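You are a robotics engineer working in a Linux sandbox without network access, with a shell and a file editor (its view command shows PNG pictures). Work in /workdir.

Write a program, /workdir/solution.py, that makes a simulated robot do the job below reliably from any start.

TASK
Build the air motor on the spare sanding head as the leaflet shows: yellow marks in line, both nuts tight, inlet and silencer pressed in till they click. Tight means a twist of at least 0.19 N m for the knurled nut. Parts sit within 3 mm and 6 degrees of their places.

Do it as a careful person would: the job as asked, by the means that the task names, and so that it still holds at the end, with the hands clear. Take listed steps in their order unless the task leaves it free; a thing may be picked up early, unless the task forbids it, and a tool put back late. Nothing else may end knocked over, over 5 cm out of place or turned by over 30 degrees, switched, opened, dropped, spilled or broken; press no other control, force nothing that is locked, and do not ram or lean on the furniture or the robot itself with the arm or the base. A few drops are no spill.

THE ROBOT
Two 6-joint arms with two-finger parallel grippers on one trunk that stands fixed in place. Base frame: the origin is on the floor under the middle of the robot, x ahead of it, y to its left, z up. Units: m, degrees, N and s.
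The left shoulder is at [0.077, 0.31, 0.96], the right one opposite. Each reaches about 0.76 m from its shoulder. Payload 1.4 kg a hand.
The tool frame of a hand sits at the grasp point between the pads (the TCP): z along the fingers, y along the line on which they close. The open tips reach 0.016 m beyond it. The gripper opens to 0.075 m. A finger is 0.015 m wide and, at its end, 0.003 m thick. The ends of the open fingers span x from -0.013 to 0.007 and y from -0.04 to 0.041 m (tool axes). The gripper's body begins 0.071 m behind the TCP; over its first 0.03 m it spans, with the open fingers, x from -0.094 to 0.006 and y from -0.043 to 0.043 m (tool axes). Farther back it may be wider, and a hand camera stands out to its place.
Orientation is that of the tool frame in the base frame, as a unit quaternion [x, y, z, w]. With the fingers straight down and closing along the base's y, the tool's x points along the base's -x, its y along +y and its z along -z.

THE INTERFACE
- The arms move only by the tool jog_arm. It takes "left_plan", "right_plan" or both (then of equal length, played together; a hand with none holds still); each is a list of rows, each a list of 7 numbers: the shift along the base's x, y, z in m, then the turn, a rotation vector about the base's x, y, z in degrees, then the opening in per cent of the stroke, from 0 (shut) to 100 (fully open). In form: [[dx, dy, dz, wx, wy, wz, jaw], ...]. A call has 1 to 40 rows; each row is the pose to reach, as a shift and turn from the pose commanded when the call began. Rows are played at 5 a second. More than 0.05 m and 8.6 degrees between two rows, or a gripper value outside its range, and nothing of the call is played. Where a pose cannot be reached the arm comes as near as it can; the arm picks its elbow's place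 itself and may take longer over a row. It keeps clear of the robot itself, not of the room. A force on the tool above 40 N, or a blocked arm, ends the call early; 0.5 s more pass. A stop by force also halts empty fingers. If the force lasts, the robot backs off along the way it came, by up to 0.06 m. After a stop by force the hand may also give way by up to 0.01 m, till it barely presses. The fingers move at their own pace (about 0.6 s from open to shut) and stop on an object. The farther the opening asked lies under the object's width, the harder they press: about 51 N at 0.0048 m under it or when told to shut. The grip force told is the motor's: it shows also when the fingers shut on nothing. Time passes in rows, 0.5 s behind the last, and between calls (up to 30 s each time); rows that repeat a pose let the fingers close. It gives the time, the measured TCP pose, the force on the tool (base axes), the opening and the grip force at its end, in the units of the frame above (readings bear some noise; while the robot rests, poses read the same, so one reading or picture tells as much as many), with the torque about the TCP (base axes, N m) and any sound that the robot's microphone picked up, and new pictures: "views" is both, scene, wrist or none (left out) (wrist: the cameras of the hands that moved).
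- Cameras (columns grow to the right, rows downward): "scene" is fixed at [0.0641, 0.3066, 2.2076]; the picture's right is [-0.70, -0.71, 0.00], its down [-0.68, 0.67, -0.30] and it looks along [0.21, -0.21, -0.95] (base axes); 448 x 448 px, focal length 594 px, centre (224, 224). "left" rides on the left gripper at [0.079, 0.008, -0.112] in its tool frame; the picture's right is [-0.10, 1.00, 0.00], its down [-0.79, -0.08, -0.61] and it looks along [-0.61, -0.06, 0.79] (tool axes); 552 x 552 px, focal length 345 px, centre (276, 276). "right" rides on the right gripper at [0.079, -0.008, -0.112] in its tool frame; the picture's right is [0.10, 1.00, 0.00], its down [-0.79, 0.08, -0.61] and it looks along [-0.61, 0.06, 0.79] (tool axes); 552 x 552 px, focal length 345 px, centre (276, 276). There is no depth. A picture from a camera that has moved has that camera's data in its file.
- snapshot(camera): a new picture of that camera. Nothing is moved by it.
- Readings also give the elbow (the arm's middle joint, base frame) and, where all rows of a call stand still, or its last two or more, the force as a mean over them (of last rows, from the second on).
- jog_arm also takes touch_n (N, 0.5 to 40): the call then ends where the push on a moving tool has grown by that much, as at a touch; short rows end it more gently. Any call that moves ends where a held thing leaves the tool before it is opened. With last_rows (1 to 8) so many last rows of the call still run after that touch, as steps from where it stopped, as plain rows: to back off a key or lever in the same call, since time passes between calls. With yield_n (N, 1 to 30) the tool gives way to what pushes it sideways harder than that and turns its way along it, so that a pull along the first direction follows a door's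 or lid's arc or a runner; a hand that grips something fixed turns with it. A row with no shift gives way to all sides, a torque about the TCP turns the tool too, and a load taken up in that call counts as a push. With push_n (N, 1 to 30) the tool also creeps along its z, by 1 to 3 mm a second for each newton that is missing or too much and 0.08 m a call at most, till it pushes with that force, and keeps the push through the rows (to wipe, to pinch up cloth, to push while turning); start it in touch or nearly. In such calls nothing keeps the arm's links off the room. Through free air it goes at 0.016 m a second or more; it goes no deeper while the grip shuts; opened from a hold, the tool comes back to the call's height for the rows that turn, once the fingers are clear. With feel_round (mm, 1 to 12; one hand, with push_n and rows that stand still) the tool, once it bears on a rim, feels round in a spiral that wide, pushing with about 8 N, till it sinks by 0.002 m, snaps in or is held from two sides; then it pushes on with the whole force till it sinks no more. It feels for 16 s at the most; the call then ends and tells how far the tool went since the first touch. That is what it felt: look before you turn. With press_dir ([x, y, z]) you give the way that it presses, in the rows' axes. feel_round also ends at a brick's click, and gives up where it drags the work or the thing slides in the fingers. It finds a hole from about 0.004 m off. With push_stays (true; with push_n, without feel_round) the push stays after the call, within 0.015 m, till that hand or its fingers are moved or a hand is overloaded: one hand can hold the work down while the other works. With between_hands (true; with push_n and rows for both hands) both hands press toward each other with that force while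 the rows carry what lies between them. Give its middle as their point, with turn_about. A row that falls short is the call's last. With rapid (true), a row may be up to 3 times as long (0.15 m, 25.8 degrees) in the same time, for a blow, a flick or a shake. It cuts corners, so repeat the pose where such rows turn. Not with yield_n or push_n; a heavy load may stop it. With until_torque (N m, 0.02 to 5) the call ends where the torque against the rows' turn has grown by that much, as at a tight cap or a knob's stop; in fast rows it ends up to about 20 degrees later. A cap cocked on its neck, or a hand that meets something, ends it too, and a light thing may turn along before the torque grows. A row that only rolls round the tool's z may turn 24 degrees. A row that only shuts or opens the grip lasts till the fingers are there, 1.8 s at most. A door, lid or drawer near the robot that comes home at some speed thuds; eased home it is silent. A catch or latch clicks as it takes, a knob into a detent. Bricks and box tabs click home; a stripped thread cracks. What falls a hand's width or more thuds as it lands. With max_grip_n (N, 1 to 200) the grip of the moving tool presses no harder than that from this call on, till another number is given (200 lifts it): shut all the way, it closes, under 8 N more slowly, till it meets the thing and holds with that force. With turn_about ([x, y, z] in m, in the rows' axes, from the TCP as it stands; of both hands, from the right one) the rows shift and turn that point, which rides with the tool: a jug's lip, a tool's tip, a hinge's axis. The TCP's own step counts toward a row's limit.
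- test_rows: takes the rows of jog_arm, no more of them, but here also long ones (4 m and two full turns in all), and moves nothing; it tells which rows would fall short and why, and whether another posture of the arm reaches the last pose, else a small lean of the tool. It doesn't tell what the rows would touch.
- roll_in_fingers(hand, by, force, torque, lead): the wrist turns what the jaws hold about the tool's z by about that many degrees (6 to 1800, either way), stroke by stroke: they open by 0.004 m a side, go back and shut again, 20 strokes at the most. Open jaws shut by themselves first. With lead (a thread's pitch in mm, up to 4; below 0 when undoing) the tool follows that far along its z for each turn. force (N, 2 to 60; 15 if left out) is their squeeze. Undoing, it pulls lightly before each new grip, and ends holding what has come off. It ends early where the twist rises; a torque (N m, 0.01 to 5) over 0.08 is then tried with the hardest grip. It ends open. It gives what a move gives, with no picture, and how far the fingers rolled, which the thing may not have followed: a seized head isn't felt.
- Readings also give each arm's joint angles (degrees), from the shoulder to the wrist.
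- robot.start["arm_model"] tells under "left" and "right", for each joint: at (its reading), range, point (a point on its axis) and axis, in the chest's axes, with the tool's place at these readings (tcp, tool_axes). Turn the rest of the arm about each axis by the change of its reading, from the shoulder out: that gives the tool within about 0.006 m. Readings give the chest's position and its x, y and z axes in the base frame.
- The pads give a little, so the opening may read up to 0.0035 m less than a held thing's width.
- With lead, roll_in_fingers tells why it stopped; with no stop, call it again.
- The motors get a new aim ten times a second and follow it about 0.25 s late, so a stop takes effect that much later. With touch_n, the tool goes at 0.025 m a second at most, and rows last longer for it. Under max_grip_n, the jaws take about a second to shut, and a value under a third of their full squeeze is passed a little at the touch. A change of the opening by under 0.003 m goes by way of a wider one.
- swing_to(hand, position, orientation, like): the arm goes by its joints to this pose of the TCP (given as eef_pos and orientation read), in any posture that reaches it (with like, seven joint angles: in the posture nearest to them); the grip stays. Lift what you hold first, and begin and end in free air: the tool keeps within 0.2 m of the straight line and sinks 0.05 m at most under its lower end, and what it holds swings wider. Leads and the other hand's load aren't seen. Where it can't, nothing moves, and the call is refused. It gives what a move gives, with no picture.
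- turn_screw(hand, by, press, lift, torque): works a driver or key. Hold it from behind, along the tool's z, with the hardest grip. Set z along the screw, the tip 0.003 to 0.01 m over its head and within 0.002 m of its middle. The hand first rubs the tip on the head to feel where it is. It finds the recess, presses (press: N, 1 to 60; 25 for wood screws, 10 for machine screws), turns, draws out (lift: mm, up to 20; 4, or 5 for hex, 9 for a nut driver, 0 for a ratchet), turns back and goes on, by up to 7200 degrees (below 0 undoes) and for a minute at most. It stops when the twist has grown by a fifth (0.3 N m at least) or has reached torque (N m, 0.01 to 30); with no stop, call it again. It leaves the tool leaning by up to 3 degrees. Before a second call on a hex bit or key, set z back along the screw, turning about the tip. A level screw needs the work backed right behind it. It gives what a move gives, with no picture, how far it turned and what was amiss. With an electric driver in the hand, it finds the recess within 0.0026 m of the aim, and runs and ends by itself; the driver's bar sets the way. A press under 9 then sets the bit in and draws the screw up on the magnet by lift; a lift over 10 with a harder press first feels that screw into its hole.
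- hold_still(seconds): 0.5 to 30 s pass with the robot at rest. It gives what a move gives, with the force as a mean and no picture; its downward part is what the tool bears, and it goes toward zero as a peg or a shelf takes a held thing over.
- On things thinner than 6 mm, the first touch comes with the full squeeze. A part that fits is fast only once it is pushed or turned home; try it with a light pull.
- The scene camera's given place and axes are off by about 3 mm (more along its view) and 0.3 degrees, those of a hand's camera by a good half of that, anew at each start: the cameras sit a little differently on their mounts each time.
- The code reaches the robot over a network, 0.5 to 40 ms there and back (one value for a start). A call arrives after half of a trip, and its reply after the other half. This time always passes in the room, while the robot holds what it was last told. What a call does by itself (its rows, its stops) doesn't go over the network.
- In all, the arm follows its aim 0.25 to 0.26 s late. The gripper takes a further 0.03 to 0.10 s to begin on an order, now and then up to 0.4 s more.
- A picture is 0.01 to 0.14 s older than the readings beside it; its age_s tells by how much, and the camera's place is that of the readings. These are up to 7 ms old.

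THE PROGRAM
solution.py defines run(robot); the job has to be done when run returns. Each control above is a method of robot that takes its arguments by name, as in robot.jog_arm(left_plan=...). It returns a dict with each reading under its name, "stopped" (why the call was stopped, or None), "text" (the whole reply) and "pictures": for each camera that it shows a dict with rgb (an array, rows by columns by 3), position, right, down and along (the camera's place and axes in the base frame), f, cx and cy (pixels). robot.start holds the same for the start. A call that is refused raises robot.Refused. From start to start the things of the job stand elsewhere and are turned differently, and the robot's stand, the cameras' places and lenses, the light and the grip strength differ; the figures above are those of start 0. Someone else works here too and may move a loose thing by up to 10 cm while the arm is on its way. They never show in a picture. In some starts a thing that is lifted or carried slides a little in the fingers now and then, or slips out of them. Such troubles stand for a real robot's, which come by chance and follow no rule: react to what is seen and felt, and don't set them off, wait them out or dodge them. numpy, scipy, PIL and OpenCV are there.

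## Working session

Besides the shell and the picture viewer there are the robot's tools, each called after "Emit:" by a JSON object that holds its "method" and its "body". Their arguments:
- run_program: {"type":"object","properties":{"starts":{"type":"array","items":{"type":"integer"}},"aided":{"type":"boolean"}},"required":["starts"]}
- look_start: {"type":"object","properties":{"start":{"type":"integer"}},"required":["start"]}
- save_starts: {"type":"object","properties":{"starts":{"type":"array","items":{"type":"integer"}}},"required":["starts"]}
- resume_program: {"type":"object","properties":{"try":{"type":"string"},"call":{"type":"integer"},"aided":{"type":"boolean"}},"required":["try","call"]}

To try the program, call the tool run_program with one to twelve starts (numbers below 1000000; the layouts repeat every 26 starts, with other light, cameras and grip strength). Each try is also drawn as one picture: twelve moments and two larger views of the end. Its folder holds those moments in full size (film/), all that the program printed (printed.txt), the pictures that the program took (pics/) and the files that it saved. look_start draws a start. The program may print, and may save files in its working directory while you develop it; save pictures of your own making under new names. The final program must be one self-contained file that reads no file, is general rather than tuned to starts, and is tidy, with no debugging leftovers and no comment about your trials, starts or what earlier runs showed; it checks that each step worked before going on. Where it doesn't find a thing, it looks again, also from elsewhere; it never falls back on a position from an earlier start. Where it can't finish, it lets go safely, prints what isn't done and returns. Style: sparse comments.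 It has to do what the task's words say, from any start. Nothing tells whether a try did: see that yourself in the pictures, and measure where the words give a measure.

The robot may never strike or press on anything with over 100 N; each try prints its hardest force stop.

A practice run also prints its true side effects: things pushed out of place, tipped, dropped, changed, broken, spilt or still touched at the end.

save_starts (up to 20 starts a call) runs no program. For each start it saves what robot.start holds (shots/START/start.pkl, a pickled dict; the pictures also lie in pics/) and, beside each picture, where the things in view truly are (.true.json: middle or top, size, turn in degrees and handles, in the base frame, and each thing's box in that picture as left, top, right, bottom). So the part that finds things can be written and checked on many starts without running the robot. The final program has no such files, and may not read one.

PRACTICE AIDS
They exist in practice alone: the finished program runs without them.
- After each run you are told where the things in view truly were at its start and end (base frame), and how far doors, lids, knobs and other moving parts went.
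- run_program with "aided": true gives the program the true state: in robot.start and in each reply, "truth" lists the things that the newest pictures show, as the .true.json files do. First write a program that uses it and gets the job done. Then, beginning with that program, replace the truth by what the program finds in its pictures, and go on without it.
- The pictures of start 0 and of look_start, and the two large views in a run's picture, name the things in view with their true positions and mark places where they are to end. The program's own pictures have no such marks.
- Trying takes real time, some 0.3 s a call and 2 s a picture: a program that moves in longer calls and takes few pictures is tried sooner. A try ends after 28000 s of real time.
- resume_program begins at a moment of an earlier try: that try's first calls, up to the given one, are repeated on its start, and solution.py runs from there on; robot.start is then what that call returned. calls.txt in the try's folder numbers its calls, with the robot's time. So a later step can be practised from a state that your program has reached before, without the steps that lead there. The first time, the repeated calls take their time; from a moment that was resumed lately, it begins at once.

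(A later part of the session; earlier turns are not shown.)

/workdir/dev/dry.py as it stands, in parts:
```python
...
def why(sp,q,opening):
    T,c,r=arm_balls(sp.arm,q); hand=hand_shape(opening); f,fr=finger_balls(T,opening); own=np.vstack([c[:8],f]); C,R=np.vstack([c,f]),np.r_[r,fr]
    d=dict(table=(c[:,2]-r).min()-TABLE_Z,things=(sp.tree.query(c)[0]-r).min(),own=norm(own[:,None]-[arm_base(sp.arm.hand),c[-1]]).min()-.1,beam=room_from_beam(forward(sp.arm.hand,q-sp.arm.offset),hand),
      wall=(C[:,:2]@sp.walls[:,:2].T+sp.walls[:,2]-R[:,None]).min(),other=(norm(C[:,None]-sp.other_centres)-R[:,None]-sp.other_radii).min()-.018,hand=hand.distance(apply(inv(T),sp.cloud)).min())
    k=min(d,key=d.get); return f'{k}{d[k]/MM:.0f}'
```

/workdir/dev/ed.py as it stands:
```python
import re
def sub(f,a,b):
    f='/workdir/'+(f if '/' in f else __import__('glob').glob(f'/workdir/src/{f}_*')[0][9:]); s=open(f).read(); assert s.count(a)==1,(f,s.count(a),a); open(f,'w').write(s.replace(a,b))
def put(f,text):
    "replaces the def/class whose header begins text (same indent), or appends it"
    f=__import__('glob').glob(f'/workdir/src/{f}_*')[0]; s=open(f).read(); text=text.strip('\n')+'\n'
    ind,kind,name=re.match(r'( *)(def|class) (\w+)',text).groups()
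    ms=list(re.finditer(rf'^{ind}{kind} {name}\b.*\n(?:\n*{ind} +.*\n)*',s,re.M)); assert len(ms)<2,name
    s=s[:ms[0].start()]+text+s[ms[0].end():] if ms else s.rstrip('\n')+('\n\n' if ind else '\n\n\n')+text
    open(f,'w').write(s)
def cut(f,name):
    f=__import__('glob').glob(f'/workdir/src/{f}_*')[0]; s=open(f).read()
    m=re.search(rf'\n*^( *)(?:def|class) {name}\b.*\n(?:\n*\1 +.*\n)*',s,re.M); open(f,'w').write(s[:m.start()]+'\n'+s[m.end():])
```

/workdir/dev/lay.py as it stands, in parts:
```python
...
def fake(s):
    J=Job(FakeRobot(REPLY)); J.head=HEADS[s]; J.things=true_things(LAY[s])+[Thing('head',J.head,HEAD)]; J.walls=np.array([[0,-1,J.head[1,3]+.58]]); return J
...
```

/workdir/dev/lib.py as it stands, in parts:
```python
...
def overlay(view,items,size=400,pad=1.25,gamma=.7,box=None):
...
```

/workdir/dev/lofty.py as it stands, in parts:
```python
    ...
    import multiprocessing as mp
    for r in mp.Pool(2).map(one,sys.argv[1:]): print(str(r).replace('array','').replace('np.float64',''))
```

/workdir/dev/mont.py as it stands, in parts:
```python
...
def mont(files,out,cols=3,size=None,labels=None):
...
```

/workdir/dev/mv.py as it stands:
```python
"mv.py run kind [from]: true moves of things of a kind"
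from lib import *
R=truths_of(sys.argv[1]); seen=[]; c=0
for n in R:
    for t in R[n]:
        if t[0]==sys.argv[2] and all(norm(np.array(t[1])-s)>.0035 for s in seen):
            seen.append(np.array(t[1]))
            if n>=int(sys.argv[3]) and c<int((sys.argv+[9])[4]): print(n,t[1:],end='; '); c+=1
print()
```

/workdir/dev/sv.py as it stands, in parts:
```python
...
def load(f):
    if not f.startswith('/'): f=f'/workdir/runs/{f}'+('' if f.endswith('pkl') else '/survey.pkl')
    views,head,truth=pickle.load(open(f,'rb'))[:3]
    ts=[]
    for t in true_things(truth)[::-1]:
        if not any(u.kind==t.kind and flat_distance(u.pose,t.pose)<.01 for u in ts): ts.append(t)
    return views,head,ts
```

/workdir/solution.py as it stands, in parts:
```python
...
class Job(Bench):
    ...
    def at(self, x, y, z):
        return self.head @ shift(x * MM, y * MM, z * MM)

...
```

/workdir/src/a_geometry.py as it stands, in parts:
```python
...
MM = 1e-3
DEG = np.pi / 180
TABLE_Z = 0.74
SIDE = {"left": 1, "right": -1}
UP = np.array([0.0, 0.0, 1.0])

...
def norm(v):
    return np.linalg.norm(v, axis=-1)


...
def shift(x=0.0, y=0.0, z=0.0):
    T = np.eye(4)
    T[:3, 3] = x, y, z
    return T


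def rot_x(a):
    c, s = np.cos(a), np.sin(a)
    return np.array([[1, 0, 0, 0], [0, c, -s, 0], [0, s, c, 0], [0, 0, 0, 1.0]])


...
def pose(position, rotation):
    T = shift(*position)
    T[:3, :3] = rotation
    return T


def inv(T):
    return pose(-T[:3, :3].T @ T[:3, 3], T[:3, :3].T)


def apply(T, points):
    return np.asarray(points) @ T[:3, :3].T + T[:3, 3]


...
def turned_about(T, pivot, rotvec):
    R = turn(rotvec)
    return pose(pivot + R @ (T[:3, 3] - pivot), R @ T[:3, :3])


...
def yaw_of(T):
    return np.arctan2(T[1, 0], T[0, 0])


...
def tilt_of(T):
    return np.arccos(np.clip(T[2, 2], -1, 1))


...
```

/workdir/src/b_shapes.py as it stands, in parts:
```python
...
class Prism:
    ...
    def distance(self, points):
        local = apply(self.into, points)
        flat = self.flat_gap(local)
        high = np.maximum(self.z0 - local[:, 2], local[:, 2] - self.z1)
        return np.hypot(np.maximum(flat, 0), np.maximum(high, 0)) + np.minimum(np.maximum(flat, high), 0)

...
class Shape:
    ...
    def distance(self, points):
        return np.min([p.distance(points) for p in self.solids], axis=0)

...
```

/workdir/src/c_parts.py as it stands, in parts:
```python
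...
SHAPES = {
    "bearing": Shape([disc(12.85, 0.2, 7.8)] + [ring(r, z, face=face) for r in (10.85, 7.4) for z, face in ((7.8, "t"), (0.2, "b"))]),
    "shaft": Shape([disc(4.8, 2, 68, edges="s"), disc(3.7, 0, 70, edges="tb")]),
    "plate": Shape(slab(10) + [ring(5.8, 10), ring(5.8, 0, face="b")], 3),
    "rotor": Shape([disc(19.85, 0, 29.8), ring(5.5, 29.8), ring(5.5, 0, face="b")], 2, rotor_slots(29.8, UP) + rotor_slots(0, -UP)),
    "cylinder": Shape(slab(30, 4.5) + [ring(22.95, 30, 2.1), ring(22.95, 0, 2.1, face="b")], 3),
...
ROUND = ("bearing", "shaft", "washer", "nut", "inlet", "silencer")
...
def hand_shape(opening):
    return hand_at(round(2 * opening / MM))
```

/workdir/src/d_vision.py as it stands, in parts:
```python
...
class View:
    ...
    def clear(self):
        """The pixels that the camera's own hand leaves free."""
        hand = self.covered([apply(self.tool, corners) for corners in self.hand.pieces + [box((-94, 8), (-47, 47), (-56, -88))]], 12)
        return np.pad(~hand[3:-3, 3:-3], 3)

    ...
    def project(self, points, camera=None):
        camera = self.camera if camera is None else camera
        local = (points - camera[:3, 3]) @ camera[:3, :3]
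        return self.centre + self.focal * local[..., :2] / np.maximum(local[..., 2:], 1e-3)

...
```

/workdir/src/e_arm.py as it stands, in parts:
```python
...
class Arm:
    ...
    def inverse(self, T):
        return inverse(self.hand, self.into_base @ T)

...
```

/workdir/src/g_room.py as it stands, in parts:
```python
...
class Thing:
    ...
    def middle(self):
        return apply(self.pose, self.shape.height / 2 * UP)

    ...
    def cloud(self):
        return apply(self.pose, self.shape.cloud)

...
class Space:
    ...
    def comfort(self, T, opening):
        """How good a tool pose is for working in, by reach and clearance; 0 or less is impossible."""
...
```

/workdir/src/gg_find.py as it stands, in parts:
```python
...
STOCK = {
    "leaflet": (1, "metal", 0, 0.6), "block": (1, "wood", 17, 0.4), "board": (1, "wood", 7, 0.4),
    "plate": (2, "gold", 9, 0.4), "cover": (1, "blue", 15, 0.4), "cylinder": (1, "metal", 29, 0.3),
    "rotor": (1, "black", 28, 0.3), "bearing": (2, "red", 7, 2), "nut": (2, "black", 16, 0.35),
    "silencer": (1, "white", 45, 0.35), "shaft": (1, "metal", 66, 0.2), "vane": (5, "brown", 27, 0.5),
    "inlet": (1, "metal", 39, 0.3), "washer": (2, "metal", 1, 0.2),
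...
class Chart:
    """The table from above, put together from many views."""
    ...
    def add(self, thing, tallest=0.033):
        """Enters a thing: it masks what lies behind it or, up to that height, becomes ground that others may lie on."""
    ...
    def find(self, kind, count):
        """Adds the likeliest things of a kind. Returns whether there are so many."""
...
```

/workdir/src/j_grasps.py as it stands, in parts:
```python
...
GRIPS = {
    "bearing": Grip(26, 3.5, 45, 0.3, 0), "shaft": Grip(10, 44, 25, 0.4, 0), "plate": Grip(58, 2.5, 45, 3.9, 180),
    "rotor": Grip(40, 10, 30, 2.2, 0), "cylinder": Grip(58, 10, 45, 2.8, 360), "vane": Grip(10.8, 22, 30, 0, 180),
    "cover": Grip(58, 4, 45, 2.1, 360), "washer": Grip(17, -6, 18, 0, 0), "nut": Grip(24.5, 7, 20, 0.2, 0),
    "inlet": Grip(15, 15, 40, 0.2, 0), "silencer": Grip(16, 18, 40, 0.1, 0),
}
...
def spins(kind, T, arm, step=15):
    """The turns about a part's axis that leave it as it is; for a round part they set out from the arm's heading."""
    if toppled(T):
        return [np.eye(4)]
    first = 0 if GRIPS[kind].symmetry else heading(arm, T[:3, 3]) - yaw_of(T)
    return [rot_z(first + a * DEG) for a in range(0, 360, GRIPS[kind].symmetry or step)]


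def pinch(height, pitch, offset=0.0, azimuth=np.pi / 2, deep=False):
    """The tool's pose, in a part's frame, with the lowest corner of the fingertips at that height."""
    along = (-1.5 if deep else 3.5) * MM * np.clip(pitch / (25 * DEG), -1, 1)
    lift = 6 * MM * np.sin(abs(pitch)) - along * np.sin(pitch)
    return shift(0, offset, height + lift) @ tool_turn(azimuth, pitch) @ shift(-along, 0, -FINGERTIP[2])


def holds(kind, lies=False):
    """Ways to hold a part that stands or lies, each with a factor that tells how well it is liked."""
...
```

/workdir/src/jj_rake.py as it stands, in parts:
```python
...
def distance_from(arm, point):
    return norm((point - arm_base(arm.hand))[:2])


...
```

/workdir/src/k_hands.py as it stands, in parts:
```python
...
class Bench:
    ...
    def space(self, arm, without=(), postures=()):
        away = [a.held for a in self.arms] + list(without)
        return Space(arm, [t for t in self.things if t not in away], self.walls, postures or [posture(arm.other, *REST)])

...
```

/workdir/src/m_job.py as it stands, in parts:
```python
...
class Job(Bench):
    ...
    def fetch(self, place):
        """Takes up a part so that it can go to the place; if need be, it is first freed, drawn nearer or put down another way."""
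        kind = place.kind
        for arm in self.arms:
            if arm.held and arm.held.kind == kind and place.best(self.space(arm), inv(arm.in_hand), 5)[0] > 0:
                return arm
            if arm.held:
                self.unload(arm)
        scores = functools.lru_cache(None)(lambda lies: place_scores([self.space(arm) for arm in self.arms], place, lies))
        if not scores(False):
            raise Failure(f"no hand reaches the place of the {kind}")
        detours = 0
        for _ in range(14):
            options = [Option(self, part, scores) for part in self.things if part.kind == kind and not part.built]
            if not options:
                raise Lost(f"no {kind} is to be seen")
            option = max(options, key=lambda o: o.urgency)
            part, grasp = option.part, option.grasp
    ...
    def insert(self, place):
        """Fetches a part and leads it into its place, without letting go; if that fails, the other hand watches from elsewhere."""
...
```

View /workdir/view/a.png

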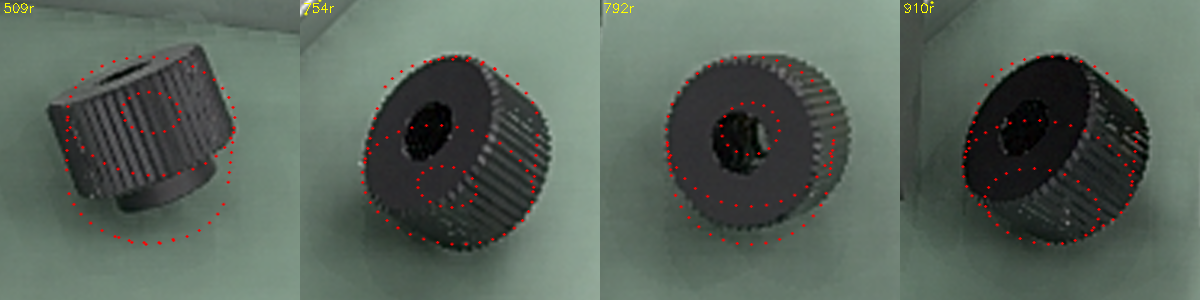

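```bash
cd /workdir/dev; grep -n "toppled\|lying(\|lies" ../src/*.py | cut -c1-170; cat plan.py lay.py dry.py
```

```text
../src/a_geometry.py:107:def toppled(T):
../src/d_vision.py:19:    """How strong an edge is; the edge of a tinted thing counts only if that tint lies inside it."""
../src/d_vision.py:99:        """For each edge point the offset of the likeliest edge near it, and how far to trust that."""
../src/g_room.py:26:        wide = 1.6 if self.kind in FITTINGS and not self.built and not toppled(self.pose) else 1
../src/g_room.py:72:        """With footing, what lies lower than the fingertips may be as close to them as it likes."""
../src/gg_find.py:57:def lying(shape):
../src/gg_find.py:92:        """Enters a thing: it masks what lies behind it or, up to that height, becomes ground that others may lie on."""
../src/gg_find.py:139:        views, angular = self.witnesses(thing), thing.kind not in ROUND or toppled(T)
../src/gg_find.py:156:        """Adds the likeliest things of a kind. Returns whether there are so many."""
../src/gg_find.py:189:            stances.append((lying(shape), 0.8 * lying(shape)[2, 3], (0, 180)))
../src/gg_find.py:195:                merit = self.examine(thing, 6 * MM + 0.05 * shape.reach + 0.1 * shape.height * toppled(stance))
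../src/gg_find.py:201:    """Whether one of two things lies for a good part inside the other, which is no holder of it."""
../src/i_locate.py:9:    wide, angular = radius > 8 * MM, part.kind not in ROUND or toppled(part.pose)
../src/j_grasps.py:22:    if toppled(T):
../src/j_grasps.py:35:def holds(kind, lies=False):
../src/j_grasps.py:36:    """Ways to hold a part that stands or lies, each with a factor that tells how well it is liked."""
../src/j_grasps.py:38:    if lies:
../src/j_grasps.py:39:        stance = lying(SHAPES[kind])
../src/j_grasps.py:107:def place_scores(spaces, place, lies=False):
../src/j_grasps.py:109:    scored = [(liking * place.best(space, hold)[0], space, hold) for space in spaces for hold, liking in holds(place.kind, lies)]
../src/jj_rake.py:11:    return any(liking * best_pick(space, kind, T, hold).score > floor for hold, liking in holds(kind, toppled(T)))
../src/k_hands.py:240:        """Measures how a part that was let go lies over its seat: shift and turn."""
../src/k_hands.py:269:        """Makes sure that a part that was let go lies on its seat, and presses it there if it hangs.
../src/m_job.py:10:    """A loose part as a candidate for a place; scores(lies) ranks the holds that reach that place."""
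../src/m_job.py:22:        return direct_grasp(self.part.kind, T, [(score, self.spaces[space.arm], hold) for score, space, hold in self.scores(toppled(T))])
../src/m_job.py:60:        """Measures how the rotor is turned and which slots hold a vane. Returns False if a vane lies on top instead."""
../src/m_job.py:123:            stances += [rot_z(yaw * DEG) @ lying(part.shape) for yaw in range(0, 360, 45)]
../src/m_job.py:139:                 for space in option.spaces.values() for hold, liking in holds(part.kind, toppled(part.pose))]
../src/m_job.py:180:        scores = functools.lru_cache(None)(lambda lies: place_scores([self.space(arm) for arm in self.arms], anywhere, lies))
../src/m_job.py:222:        scores = functools.lru_cache(None)(lambda lies: place_scores([self.space(arm) for arm in self.arms], place, lies))
../src/m_job.py:242:                    log('DETOUR', kind, part.pose[:3, 3].round(3), stop.pose[:2, 3].round(2), toppled(stop.pose), first.arm.hand, round(first.score, 2
"dry planning of all steps on true layouts"
from lay import *
import dry, lib
from dry import put_arm
OUT=[]
def lg(*a,level=1,keep=None):
    if a[0] in('RAKE','DETOUR','ASIDE') or a[0]=='FETCH' and a[4]<.75: OUT.append(' '.join(' '.join(str(x).split()) for x in (a if V else a[:2]+a[3:5]*(a[0]=='FETCH'))).replace('0.','.'))
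lib.log=lg; V=os.environ.get('V')
def pick(s,part,g): g.arm.held=part; g.arm.in_hand=inv(g.tool)@part.pose
def put_down(s,arm,place): arm.held.pose=place.best(s.space(arm),inv(arm.in_hand),5)[1]; arm.held=None
TR=[]
def travel(s,*a,**k): raise dry.Stop
_r=Job.rake
def rake(s,arm,part):
    try: _r(s,arm,part)
    except dry.Stop: part.pose=s.expect; TR.append(Thing(part.kind,part.pose))
def insert(s,place):
    arm=s.fetch(place); p=arm.held; p.pose=place.pose; p.built=True; arm.held=None
    if p.kind=='rotor': p.pose=p.pose@rot_z(-88*DEG)
    if p.kind=='vane':
        for t in s.built('rotor')+s.built('vane'): t.pose=place.onward[0]@t.pose
    raise dry.Stop
Job.pick,Job.put_down,Job.rake,Job.travel,Job.insert=pick,put_down,rake,travel,insert
def run_plan(J):
    OUT.clear(); TR.clear()
    for i,st in enumerate(J.steps().values()):
        try: st()
        except dry.Stop: pass
        except Failure as e: OUT.append(f'FAIL {i} {e}'); break
    return ('\n   ' if V else '; ').join(OUT)
if __name__=='__main__':
    ims=[]
    for s in [int(x) for x in sys.argv[1:]] or range(26):
        t=time.time(); r=run_plan(fake(s)); print(s,round(time.time()-t),r,flush=True); ims.append(topview(fake(s),TR,400))
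    mont(ims,'/workdir/view/a.png',3)
from lib import *
HEADS=pickle.load(open('/workdir/dev/heads.pkl','rb'))
def layout(s):
    "true things of layout s as far as known"
    ts={}
    for f in glob.glob('/workdir/shots/*/**/*.true.json',recursive=True):
        if int(f.split('/')[3])%26==s:
            j=json.load(open(f))
            for t in (j if isinstance(j,list) else j['things']): ts[(t['name'],*t['centre'])]=t
    for k,d in surveys().items():
        if k%26==s: ts.update({(t['name'],*t['centre']):t for e in loadlog(d)[:40] for t in e['truth']})
    for f in glob.glob('/workdir/runs/*/survey.pkl'):
        if int(f.split('start')[1].split('/')[0])%26==s: ts.update({(t['name'],*t['centre']):t for t in pickle.load(open(f,'rb'))[2]}); break
    return list(ts.values())
if not os.path.exists('/workdir/dev/layouts.pkl'): pickle.dump({s:layout(s) for s in range(26)},open('/workdir/dev/layouts.pkl','wb'))
LAY=pickle.load(open('/workdir/dev/layouts.pkl','rb')); REPLY=pickle.load(open('/workdir/shots/0/start.pkl','rb'))
def fake(s):
    J=Job(FakeRobot(REPLY)); J.head=HEADS[s]; J.things=true_things(LAY[s])+[Thing('head',J.head,HEAD)]; J.walls=np.array([[0,-1,J.head[1,3]+.58]]); return J
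def topview(J,extra=(),k=700,pts=()):
    im=np.full((int(.75*k),int(1.3*k),3),255,'u1'); f=lambda P:np.int32(np.c_[(.65-P[:,1])*k,(.9-P[:,0])*k])
    for t,col in [(t,(90,90,90)) for t in J.things]+[(t,(0,0,255)) for t in extra]:
        cv2.polylines(im,[cv2.convexHull(f(t.cloud))],True,col,1); cv2.putText(im,t.kind[:2],tuple(f(t.middle[None])[0].tolist()),0,.35,(200,0,0))
    for a in J.arms:
        for r in (.55,.65): cv2.circle(im,tuple(f(arm_base(a.hand)[None])[0].tolist()),int(r*k),(200,230,200))
    for p in pts: cv2.circle(im,tuple(f(np.array(p)[None])[0].tolist()),2,(0,150,0),-1)
    return im
from lib import *
class Stop(Exception): pass
def put_arm(arm,q):
    arm.force=arm.force*0; arm.reading=q-arm.error(q); arm.reading=q-arm.error(arm.reading+arm.offset); arm.command=arm.reading+arm.bias(q); arm.width=arm.opening if not arm.held else arm.width
def _rt(s,arm,stops): put_arm(arm,stops[-1])
Bench.run_through=_rt
def _stop(*a,**k): raise Stop
Arm.view=_stop; Arm.play=_stop
def state(run,n): return pickle.load(open(f'/workdir/runs/{run}/st{n}.pkl','rb'))[0]
def why(sp,q,opening):
    T,c,r=arm_balls(sp.arm,q); hand=hand_shape(opening); f,fr=finger_balls(T,opening); own=np.vstack([c[:8],f]); C,R=np.vstack([c,f]),np.r_[r,fr]
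    d=dict(table=(c[:,2]-r).min()-TABLE_Z,things=(sp.tree.query(c)[0]-r).min(),own=norm(own[:,None]-[arm_base(sp.arm.hand),c[-1]]).min()-.1,beam=room_from_beam(forward(sp.arm.hand,q-sp.arm.offset),hand),
      wall=(C[:,:2]@sp.walls[:,:2].T+sp.walls[:,2]-R[:,None]).min(),other=(norm(C[:,None]-sp.other_centres)-R[:,None]-sp.other_radii).min()-.018,hand=hand.distance(apply(inv(T),sp.cloud)).min())
    k=min(d,key=d.get); return f'{k}{d[k]/MM:.0f}'
```

```bash
cd /workdir/dev; cat > /tmp/e3.py <<'EOF'
import sys; sys.path.insert(0,'/workdir/dev')
from ed import *
put('a','''
def toppled(T):
    """By how many degrees a part at rest has fallen over: not at all, onto a nut's rim, or flat."""
    return min((0, NUT_LEAN, 90), key=lambda angle: abs(angle * DEG - tilt_of(T)))
''')
sub('a','TABLE_Z = 0.74\n','TABLE_Z = 0.74\nNUT_LEAN = 50.6\n')
put('gg','''
def lying(shape, angle=90):
    T = rot_x(angle * DEG) @ shift(z=-shape.height / 2)
    return shift(z=-apply(T, shape.cloud)[:, 2].min()) @ T
''')
sub('gg','''            stances.append((lying(shape), 0.8 * lying(shape)[2, 3], (0, 180)))
''','''            stances.append((lying(shape), 0.8 * lying(shape)[2, 3], (0, 180)))
        if kind == "nut":
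            stances.append((lying(shape, NUT_LEAN), 0.012, range(0, 360, 36)))
''')
sub('gg','0.1 * shape.height * toppled(stance))','shape.height * toppled(stance) / 900)')
sub('gg','thing.kind not in ROUND or toppled(T)','thing.kind not in ROUND or toppled(T) > 0')
sub('i','part.kind not in ROUND or toppled(part.pose)','part.kind not in ROUND or toppled(part.pose) > 0')
sub('j','''def holds(kind, lies=False):
    """Ways to hold a part that stands or lies, each with a factor that tells how well it is liked."""''','''def holds(kind, fallen=0):
    """Ways to hold a part that stands or has fallen over, each with a factor that tells how well it is liked."""''')
sub('j','''    if lies:
        stance = lying(SHAPES[kind])''','''    if fallen:
        stance = lying(SHAPES[kind], fallen)''')
sub('j','place, lies=False)','place, fallen=0)')
sub('j','holds(place.kind, lies)','holds(place.kind, fallen)')
EOF
python3 /tmp/e3.py; sed -i 's/scores(lies)/scores(fallen)/; s/lambda lies:/lambda fallen:/; s/, lies))/, fallen))/; s/scores(False)/scores(0)/' ../src/m_job.py; cat sv.py det.py dr.py; ls ../runs/035_start58/survey*
```

```text
from lib import *
def survey_files(first=True):
    fs=sorted(glob.glob('/workdir/runs/*/survey.pkl' if first else '/workdir/runs/*/survey[0-9]*.pkl'))
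    return list({f.split('start')[1]:f for f in fs}.values())
def load(f):
    if not f.startswith('/'): f=f'/workdir/runs/{f}'+('' if f.endswith('pkl') else '/survey.pkl')
    views,head,truth=pickle.load(open(f,'rb'))[:3]
    ts=[]
    for t in true_things(truth)[::-1]:
        if not any(u.kind==t.kind and flat_distance(u.pose,t.pose)<.01 for u in ts): ts.append(t)
    return views,head,ts
"det.py [kinds] files: runs the detector on saved surveys"
from sv import *
def match(t,ts):
    c=[u for u in ts if u.kind==t.kind]
    if not c: return None,None
    u=min(c,key=lambda u:norm(u.middle-t.middle)); sym=GRIPS[t.kind].symmetry if t.kind in GRIPS else 360
    return (t.middle-u.middle)/MM,(wrap(yaw_of(t.pose)-yaw_of(u.pose),sym*DEG)/DEG if sym else 0)
def one(f):
    views,head,ts=load(f); t0=time.time(); C=Chart(views); C.add(Thing('head',head,HEAD)); out=[]
    A=[]
    for k in STOCK: C.find(k,STOCK[k][0]); A+=C.all
    off=np.median([d for d,a in [match(t,ts) for t in C.things] if d is not None],0)
    for m,t in A:
        d,a=match(t,ts); out.append((f,t.kind,m,t in C.things,None if d is None else d-off,a,t.why,t.pose,getattr(t,'mark',0)))
    return out,time.time()-t0,C.grid[C.table][:,1].max()-head[1,3]
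if __name__=='__main__':
    import multiprocessing as mp
    R=mp.Pool(2).map(one,sys.argv[1:] or survey_files()); pickle.dump(R,open('det.pkl','wb')); print(np.round([r[1] for r in R]),np.round([r[2] for r in R],3))
from lib import *
R=[x for r in pickle.load(open('det.pkl','rb')) for x in r[0]]
good=lambda x:x[4] is not None and norm(x[4])<(50 if x[1]=='leaflet' else 9) and abs(x[5])<15 and (tilt_of(x[7])<1.2)
for k in STOCK:
    X=[x for x in R if x[1]==k]; T=[x for x in X if x[3] and good(x)]; F=[x for x in X if x[4] is not None and norm(x[4])>50]
    p=lambda v,q=(0,10,50):np.percentile(v,q).round(2) if len(v) else '-'
    print(k,len(T),'/',STOCK[k][0]*len({x[0] for x in R}),'merit',p([x[2] for x in T]),'sup',p([x[6][1] for x in T],(0,50)),'resp',p([x[6][3] for x in T],(0,50)),'err',p([norm(x[4]) for x in T],(50,100)),'| false',p([x[2] for x in F],(90,100)),'sup',p([x[6][1] for x in F],(90,100)),'resp',p([x[6][3] for x in F],(90,100)),*(['mark',p([x[8] for x in T])] if k in MARKS else []))
    for x in [x for x in X if x[3] and not good(x) and x[4] is not None][:6]: print('    BAD',x[0].split('/')[-2] if '/' in x[0] else x[0],round(x[2],2),x[4] is not None and x[4].round(),x[5] and round(x[5]),np.round(x[6],2),x[7][:3,3].round(3),round(tilt_of(x[7])/DEG))
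    for f in {x[0] for x in R}:
        if sum(x[3] for x in X if x[0]==f)<STOCK[k][0]:
            print('    MISS',f.split('/')[-2] if '/' in f else f,[(round(x[2],2),x[4] is not None and x[4].round(),np.round(x[6],2)) for x in sorted([x for x in X if x[0]==f and not x[3]],key=lambda x:norm(x[4]) if x[4] is not None else 0)[:1]])
../runs/035_start58/survey349.pkl
../runs/035_start58/survey547.pkl
../runs/035_start58/survey585.pkl
../runs/035_start58/survey623.pkl
../runs/035_start58/survey68.pkl
../runs/035_start58/survey790.pkl
../runs/035_start58/survey828.pkl
../runs/035_start58/survey866.pkl
../runs/035_start58/survey906.pkl
../runs/035_start58/survey946.pkl
```

```bash
cd /workdir/dev; cat > nt.py <<'EOF'
from sv import *
for f in sys.argv[2:]:
    views,head,truth,things=pickle.load(open('/workdir/runs/'+f+'.pkl','rb'))
    kind=sys.argv[1]; order=list(STOCK)
    C=Chart(views)
    for t in things:
        if t.built or t.kind=='head' or order.index(t.kind)<order.index(kind): C.add(t)
    t0=time.time(); C.find(kind,STOCK[kind][0]-sum(t.kind==kind for t in C.things))
    print(f,round(time.time()-t0),[(round(m,2),t.middle.round(3).tolist(),toppled(t.pose),round(yaw_of(t.pose)/DEG),t in C.things) for m,t in C.all[:5]])
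EOF
python3 nt.py nut 035_start58/survey{68,547,790,828,906} 035_start53/survey6* 2>&1 | sed 's/np.float64//g' & (V=1 timeout 500 python3 plan.py 1 2 11 12); wait
```

```text
Traceback (most recent call last):
  File "/workdir/dev/nt.py", line 1, in <module>
    from sv import *
  File "/workdir/dev/sv.py", line 1, in <module>
    from lib import *
  File "/workdir/dev/lib.py", line 7, in <module>
    for _f in sorted(glob.glob('/workdir/src/*.py')): exec(compile(open(_f).read(),_f,'exec'))
                                                      ~~~~^^^^^^^^^^^^^^^^^^^^^^^^^^^^^^^^^^^^
  File "/workdir/src/a_geometry.py", line 8, in <module>
    from scipy.spatial import ConvexHull, cKDTree
  File "scipy/spatial/_ckdtree.pyx", line 11, in init scipy.spatial._ckdtree
  File "/workdir/dev/nt.py", line 2, in <module>
    for f in sys.argv[2:]:
             ^^^
NameError: name 'sys' is not defined. Did you forget to import 'sys'?Traceback (most recent call last):
  File "/workdir/dev/plan.py", line 2, in <module>
    from lay import *
  File "/workdir/dev/lay.py", line 1, in <module>
    from lib import *
  File "/workdir/dev/lib.py", line 7, in <module>
    for _f in sorted(glob.glob('/workdir/src/*.py')): exec(compile(open(_f).read(),_f,'exec'))
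                                                      ~~~~^^^^^^^^^^^^^^^^^^^^^^^^^^^^^^^^^^^^
  File "/workdir/src/a_geometry.py", line 8, in <module>
    from scipy.spatial import ConvexHull, cKDTree
    from ._kdtree import *
    from ._ckdtree import cKDTree, cKDTreeNode  # type: ignore[import-not-found]
    ^^^^^^^^^^^^^^^^^^^^^^^^^^^^^^^^^^^^^^^^^^
  File "scipy/spatial/_ckdtree.pyx", line 11, in init scipy.spatial._ckdtree
    from ._base import *
    from ._sputils import (asmatrix, check_reshape_kwargs, check_shape,
                           get_sum_dtype, isdense, isscalarlike, _todata,
                           matrix, validateaxis, getdtype, is_pydata_spmatrix)
    from scipy._lib._util import np_long, np_ulong
    from scipy._lib._array_api import (Array, array_namespace, is_lazy_array,
                                       is_numpy, is_marray, xp_result_device,
                                       xp_size, xp_result_type)
    from scipy._lib.array_api_compat import (
    ...<11 lines>...
    )
    from numpy import *  # noqa: F403  # pyright: ignore[reportWildcardImportFromLibrary]
    ^^^^^^^^^^^^^^^^^^^
  File "<frozen importlib._bootstrap>", line 1418, in _handle_fromlist
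  File "<frozen importlib._bootstrap>", line 1420, in _handle_fromlist
    import numpy.testing as testing
    from ._private import extbuild
    import pathlib
    from ._local import *
    import ntpath
  File "<frozen importlib._bootstrap>", line 1360, in _find_and_load
  File "<frozen importlib._bootstrap>", line 1331, in _find_and_load_unlocked
  File "<frozen importlib._bootstrap>", line 935, in _load_unlocked
  File "<frozen importlib._bootstrap>", line 1176, in exec_module
  File "<frozen ntpath>", line 172, in <module>
  File "/workdir/dev/nt.py", line 3, in <module>
    views,head,truth,things=pickle.load(open('/workdir/runs/'+f+'.pkl','rb'))
                                        ~~~~^^^^^^^^^^^^^^^^^^^^^^^^^^^^^^^^
FileNotFoundError: [Errno 2] No such file or directory: '/workdir/runs/2.pkl'
```

```bash
cd /workdir/dev; mv nt.py refind.py; rm -f __pycache__/nt.*; python3 refind.py nut 035_start58/survey{68,547,790,828,906} 2>&1 | tail -6 | sed 's/np.float64//g' & (V=1 timeout 500 python3 plan.py 1 2 11 12 2>&1 | tail -40); wait
```

```text
035_start58/survey68 8 [((1.16), [0.248, -0.185, 0.749], 0, 0, True), ((0.8), [0.249, -0.185, 0.752], 50.6, 155, False), ((0.74), [0.247, -0.184, 0.752], 50.6, 137, False), ((0.74), [0.249, -0.184, 0.752], 50.6, -174, False), ((0.73), [0.247, -0.183, 0.752], 50.6, 96, False)]
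035_start58/survey547 6 [((1.14), [0.248, -0.184, 0.749], 0, 0, True), ((1.01), [0.396, -0.19, 0.752], 50.6, -132, True), ((0.92), [0.395, -0.19, 0.752], 50.6, -148, False), ((0.88), [0.397, -0.189, 0.752], 50.6, -114, False), ((0.76), [0.396, -0.187, 0.752], 50.6, -56, False)]
035_start58/survey790 4 [((1.0), [0.396, -0.19, 0.752], 50.6, -134, True), ((0.89), [0.395, -0.19, 0.752], 50.6, -152, False), ((0.88), [0.397, -0.189, 0.752], 50.6, -113, False), ((0.77), [0.396, -0.187, 0.752], 50.6, -54, False), ((0.77), [0.392, -0.186, 0.749], 0, 0, False)]
035_start58/survey828 5 [((1.02), [0.396, -0.19, 0.752], 50.6, -134, True), ((0.92), [0.395, -0.19, 0.752], 50.6, -147, False), ((0.85), [0.397, -0.189, 0.752], 50.6, -113, False), ((0.77), [0.396, -0.187, 0.752], 50.6, -55, False), ((0.74), [0.395, -0.187, 0.752], 50.6, -29, False)]
035_start58/survey906 4 [((1.01), [0.396, -0.19, 0.752], 50.6, -133, True), ((0.88), [0.395, -0.191, 0.752], 50.6, -154, False), ((0.84), [0.397, -0.188, 0.752], 50.6, -111, False), ((0.76), [0.396, -0.187, 0.752], 50.6, -46, False), ((0.72), [0.393, -0.19, 0.752], 90, 122, False)]
1 12 DETOUR cylinder [.398 .262 .74 ] [.36 .26] 0 left 1.67
   DETOUR cover [ .309 -.397 .74 ] [ .34 -.42] 0 right 1.59
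   FAIL 17 there is no room to draw the nut nearer
2 7 DETOUR cylinder [.443 .34 .74 ] [ .37 -.18] 0 left 1.36
   DETOUR cover [ .622 -.226 .74 ] [ .37 -.22] 0 right 1.42
   FETCH inlet [ .675 -.093 .74 ] right .69 pitch 40
11 15 DETOUR cylinder [.268 .284 .74 ] [.41 .38] 0 left 1.58
   FETCH vane [.371 .231 .746] left .52 pitch 25
   DETOUR plate [.23 .011 .74 ] [.25 .1 ] 0 left 1.03
12 16 DETOUR cylinder [.223 .053 .74 ] [.25 .34] 0 left 1.45
   FETCH vane [.371 .273 .746] left .5 pitch 25
   DETOUR cover [ .377 -.263 .74 ] [ .41 -.3 ] 0 right 1.6
```

View /workdir/view/a.png

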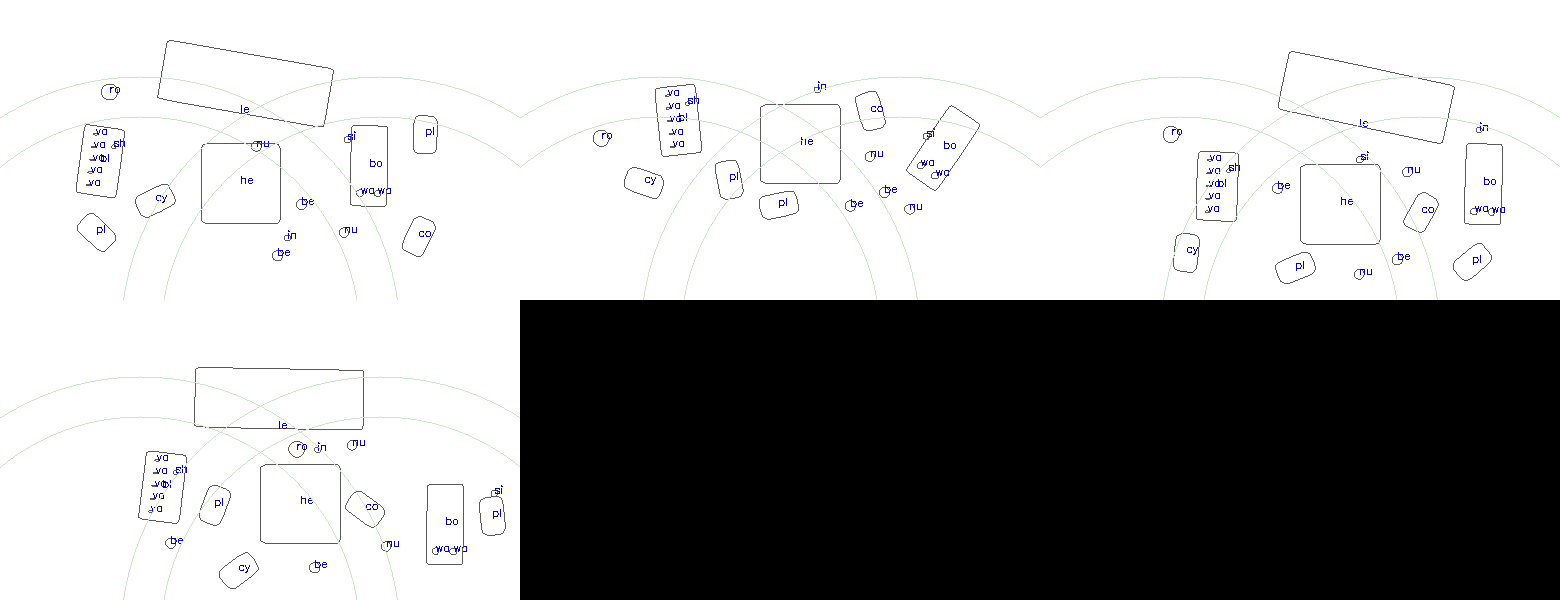

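```bash
cd /workdir/dev; cat > g5.py <<'EOF'
from lay import *
from dry import why
def tower(J): return [Thing(k,J.at(0,0,z),built=True) for k,z in(('plate',70),('cylinder',80),('plate',110),('cover',120))]+[Thing('nut',J.at(0,y,138),built=True) for y in(36,-36)]
for s,kind in ((1,'nut'),(2,'inlet'),(11,'silencer'),(12,'inlet')):
  for tw in (0,1):
    J=fake(s); part=max((t for t in J.things if t.kind==kind),key=lambda t:t.pose[0,3])
    if tw: J.things=[t for t in J.things if t.kind not in GRIPS or t is part]+tower(J)
    for arm in J.arms:
        sp=J.space(arm,[part]); out=[]
        for roll in (0,10,20):
            best=(-9,)
            for sg in {roll,-roll}:
              for hold,lk in holds(kind):
                c=(GRIPS[kind].height+4)*MM*UP
                h=turned_about(hold,c,np.cross(hold[:3,1],UP)*sg*DEG)
                for sp_ in spins(kind,part.pose,arm):
                    T=part.pose@sp_@h; o=(GRIPS[kind].width+9)*MM; sc=sp.comfort(T,o)
                    if sc>best[0]: best=(round(float(sc),2),round(np.arcsin(-hold[2,0])/DEG),(arm.inverse(T)/DEG).round().astype(int).tolist(),why(sp,arm.inverse(T),o))
            out.append(best)
        print(s,kind,'tower' if tw else 'bare',arm.hand[0],round(distance_from(arm,part.middle),2),*[o if o[0]>-1 else '-' for o in out])
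EOF
python3 g5.py; sed -i 's/for m,t in C.all\[:5\]\]/for i,(m,t) in enumerate(C.all) if i<2 or t in C.things]/' refind.py; python3 refind.py nut 035_start58/survey{68,349}; python3 mv.py 035_start58 nut 0 8
```

```text
1 nut bare l 0.56 (-0.03, -15, [-23, 69, 50, 57, -14, 112], 'hand-0') (0.3, 50, [-20, 74, 43, 52, -50, -61], 'hand2') (0.45, 45, [-20, 73, 45, 47, -46, -41], 'hand3')
1 nut bare r 0.57 (0.07, 20, [33, 72, 38, 50, 0, 0], 'hand1') (0.12, 20, [30, 73, 37, 50, 11, 0], 'hand1') (0.3, 15, [27, 75, 35, 52, 17, -14], 'hand2')
1 nut tower l 0.56 (-0.0, -20, [-41, 67, 54, 52, 18, -111], 'hand-14') (0.3, 50, [-20, 74, 43, 52, -50, -61], 'hand2') (0.45, 45, [-20, 73, 45, 47, -46, -41], 'hand3')
1 nut tower r 0.57 (0.07, 20, [33, 72, 38, 50, 0, 0], 'hand1') (0.12, 20, [30, 73, 37, 50, 11, 0], 'hand1') (0.3, 15, [27, 75, 35, 52, 17, -14], 'hand2')
2 inlet bare l 0.73 (-0.28, 60, [-33, 84, 33, 3, 0, 0], 'things-20') (-0.24, 60, [-35, 85, 32, 3, 7, -7], 'things-19') (-0.27, 60, [-34, 81, 42, -4, -3, -24], 'things-31')
2 inlet bare r 0.65 (0.56, 40, [19, 72, 45, 24, 0, 0], 'hand8') (0.59, 40, [16, 72, 45, 23, 10, -4], 'hand6') (0.69, 40, [13, 74, 44, 23, 19, -9], 'hand7')
2 inlet tower l 0.73 (-0.28, 60, [-33, 84, 33, 3, 0, 0], 'things-30') (-0.24, 60, [-35, 85, 32, 3, 7, -7], 'things-29') (-0.27, 60, [-34, 81, 42, -4, -3, -24], 'things-32')
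2 inlet tower r 0.65 (0.56, 40, [19, 72, 45, 24, 0, 0], 'hand8') (0.59, 40, [16, 72, 45, 23, 10, -4], 'hand6') (0.69, 40, [13, 74, 44, 23, 19, -9], 'hand7')
11 silencer bare l 0.63 (1.48, 45, [-40, 66, 57, 18, -24, -26], 'hand8') (1.75, 50, [-39, 64, 65, 9, -32, -43], 'hand6') (1.54, 45, [-40, 64, 63, 15, -34, -63], 'hand5')
11 silencer bare r 0.47 (1.9, 10, [19, 53, 73, 45, 5, 29], 'hand8') (1.92, 45, [6, 51, 83, 38, 45, 65], 'hand5') (1.84, 15, [11, 56, 70, 47, 24, 19], 'hand8')
11 silencer tower l 0.63 (1.48, 45, [-40, 66, 57, 18, -24, -26], 'hand8') (1.75, 50, [-39, 64, 65, 9, -32, -43], 'hand6') (0.92, 45, [-37, 70, 52, 18, -30, -3], 'hand13')
11 silencer tower r 0.47 (1.9, 10, [19, 53, 73, 45, 5, 29], 'hand8') (1.92, 45, [6, 51, 83, 38, 45, 65], 'hand5') (1.84, 15, [11, 56, 70, 47, 24, 19], 'hand8')
12 inlet bare l 0.64 (1.52, 45, [-41, 66, 59, 12, -13, -12], 'hand7') (1.41, 45, [-41, 65, 62, 10, -16, -30], 'hand13') (1.69, 40, [-45, 64, 64, 9, -5, -34], 'hand9')
12 inlet bare r 0.49 (1.97, 25, [17, 46, 90, 21, 7, 15], 'hand13') (1.97, 30, [13, 45, 93, 17, 19, 14], 'hand15') (1.97, 30, [9, 49, 87, 22, 29, 13], 'hand16')
12 inlet tower l 0.64 (1.52, 45, [-41, 66, 59, 12, -13, -12], 'hand16') (1.67, 45, [-41, 65, 62, 10, -16, -30], 'hand14') (1.76, 45, [-41, 63, 67, 5, -22, -47], 'hand6')
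12 inlet tower r 0.49 (1.97, 25, [17, 46, 90, 21, 7, 15], 'hand18') (1.97, 30, [13, 45, 93, 17, 19, 14], 'hand15') (1.97, 30, [9, 49, 87, 22, 29, 13], 'hand17')
035_start58/survey68 7 [(np.float64(1.16), [0.248, -0.185, 0.749], 0, 0, True), (np.float64(0.8), [0.249, -0.185, 0.752], 50.6, 155, False), (np.float64(0.7), [0.395, -0.19, 0.749], 0, 0, True)]
035_start58/survey349 5 [(np.float64(1.14), [0.248, -0.184, 0.749], 0, 0, True), (np.float64(0.98), [0.396, -0.19, 0.752], 50.6, -134, True)]
1 ([0.242, -0.184, 0.749], [0.74, 0.758], 7.0); 4 ([0.391, -0.194, 0.751], [0.736, 0.766], -155.0); 629 ([0.24, -0.182, 0.786], [0.777, 0.795], 7.0); 631 ([0.442, -0.015, 0.918], [0.909, 0.927], 48.0); 632 ([0.439, -0.013, 0.905], [0.896, 0.915], 48.0); 636 ([0.44, -0.016, 0.894], [0.885, 0.903], 49.0); 681 ([0.44, -0.016, 0.89], [0.881, 0.899], 15.0); 748 ([0.44, -0.016, 0.886], [0.877, 0.896], 36.0); 
```

```bash
cd /workdir/dev; cat > g6.py <<'EOF'
from lay import *
from dry import why
J=fake(1); kind='nut'; part=max((t for t in J.things if t.kind==kind),key=lambda t:t.pose[0,3]); print(apply(inv(J.head),part.pose[:3,3]))
for arm in J.arms:
  sp=J.space(arm,[part])
  for hgt in (7,10,12.5):
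    R=[]
    for pitch in range(-40,61,5):
      for sp_ in spins(kind,part.pose,arm,5):
        T=part.pose@sp_@pinch(hgt*MM,pitch*DEG); o=.0335; sc=sp.comfort(T,o)
        if sc>0:
            d=hand_shape(o).distance(apply(inv(T),sp.cloud)); p=sp.cloud[d.argmin()]
            R.append((round(float(sc),2),pitch,(arm.inverse(T)/DEG).round().astype(int).tolist(),why(sp,arm.inverse(T),o),(apply(inv(J.head),p)/MM).round().tolist(),(apply(inv(T),p)/MM).round().tolist()))
    print(arm.hand,hgt,*sorted(R)[-2:],sep='\n   ')
views,head,truth,things=pickle.load(open(sorted(glob.glob('/workdir/runs/035_start53/survey*.pkl'))[0],'rb'))
ims=[]
for v in sorted(views,key=lambda v:norm(v.camera[:3,3]-part.middle)):
    p=v.project(part.middle[None])[0]
    if 30<p.min() and p.max()<520 and v.clear[int(p[1]),int(p[0])]:
        v.screens=[]; ims.append(overlay(v,[(SHAPES['nut'],part.pose)],300,box=(*p,.06*v.focal/norm(v.camera[:3,3]-part.middle))))
mont(ims[:4],'/workdir/view/a.png',4)
EOF
python3 g6.py
```

```text
[ 0.0935759  -0.03852743  0.01      ]
left
   7
   (0.25, 40, [-23, 73, 41, 58, -39, -75], 'hand1', [72.0, -15.0, 36.0], [7.0, -25.0, -9.0])
   (0.27, 45, [-22, 72, 44, 55, -44, -75], 'hand1', [72.0, -15.0, 36.0], [4.0, -25.0, -9.0])
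left
   10
   (0.35, 45, [-22, 72, 44, 55, -44, -75], 'hand2', [72.0, -15.0, 36.0], [7.0, -25.0, -7.0])
   (0.36, 50, [-20, 71, 46, 52, -49, -76], 'hand2', [72.0, -15.0, 36.0], [5.0, -25.0, -7.0])
left
   12.5
   (0.43, 50, [-20, 71, 46, 53, -49, -76], 'hand2', [72.0, -15.0, 36.0], [7.0, -25.0, -6.0])
   (0.47, 45, [-22, 71, 44, 55, -44, -75], 'hand2', [72.0, -15.0, 36.0], [8.0, -25.0, -5.0])
right
   7
   (0.07, 20, [33, 72, 38, 50, 0, 0], 'hand1', [88.0, -61.0, 55.0], [7.0, -16.0, -24.0])
   (0.09, 20, [33, 72, 38, 50, 2, 5], 'hand1', [67.0, -39.0, 66.0], [6.0, 16.0, -36.0])
right
   10
   (0.07, 20, [33, 72, 38, 51, 0, 0], 'hand1', [88.0, -61.0, 60.0], [6.0, -16.0, -27.0])
   (0.1, 20, [33, 72, 38, 51, 2, 5], 'hand1', [67.0, -39.0, 66.0], [7.0, 16.0, -33.0])
right
   12.5
   (0.07, 25, [33, 64, 55, 37, 0, 0], 'hand0', [84.0, -66.0, 66.0], [6.0, -18.0, -32.0])
   (0.19, 20, [33, 72, 38, 51, 2, 5], 'hand2', [67.0, -39.0, 66.0], [8.0, 16.0, -31.0])
```

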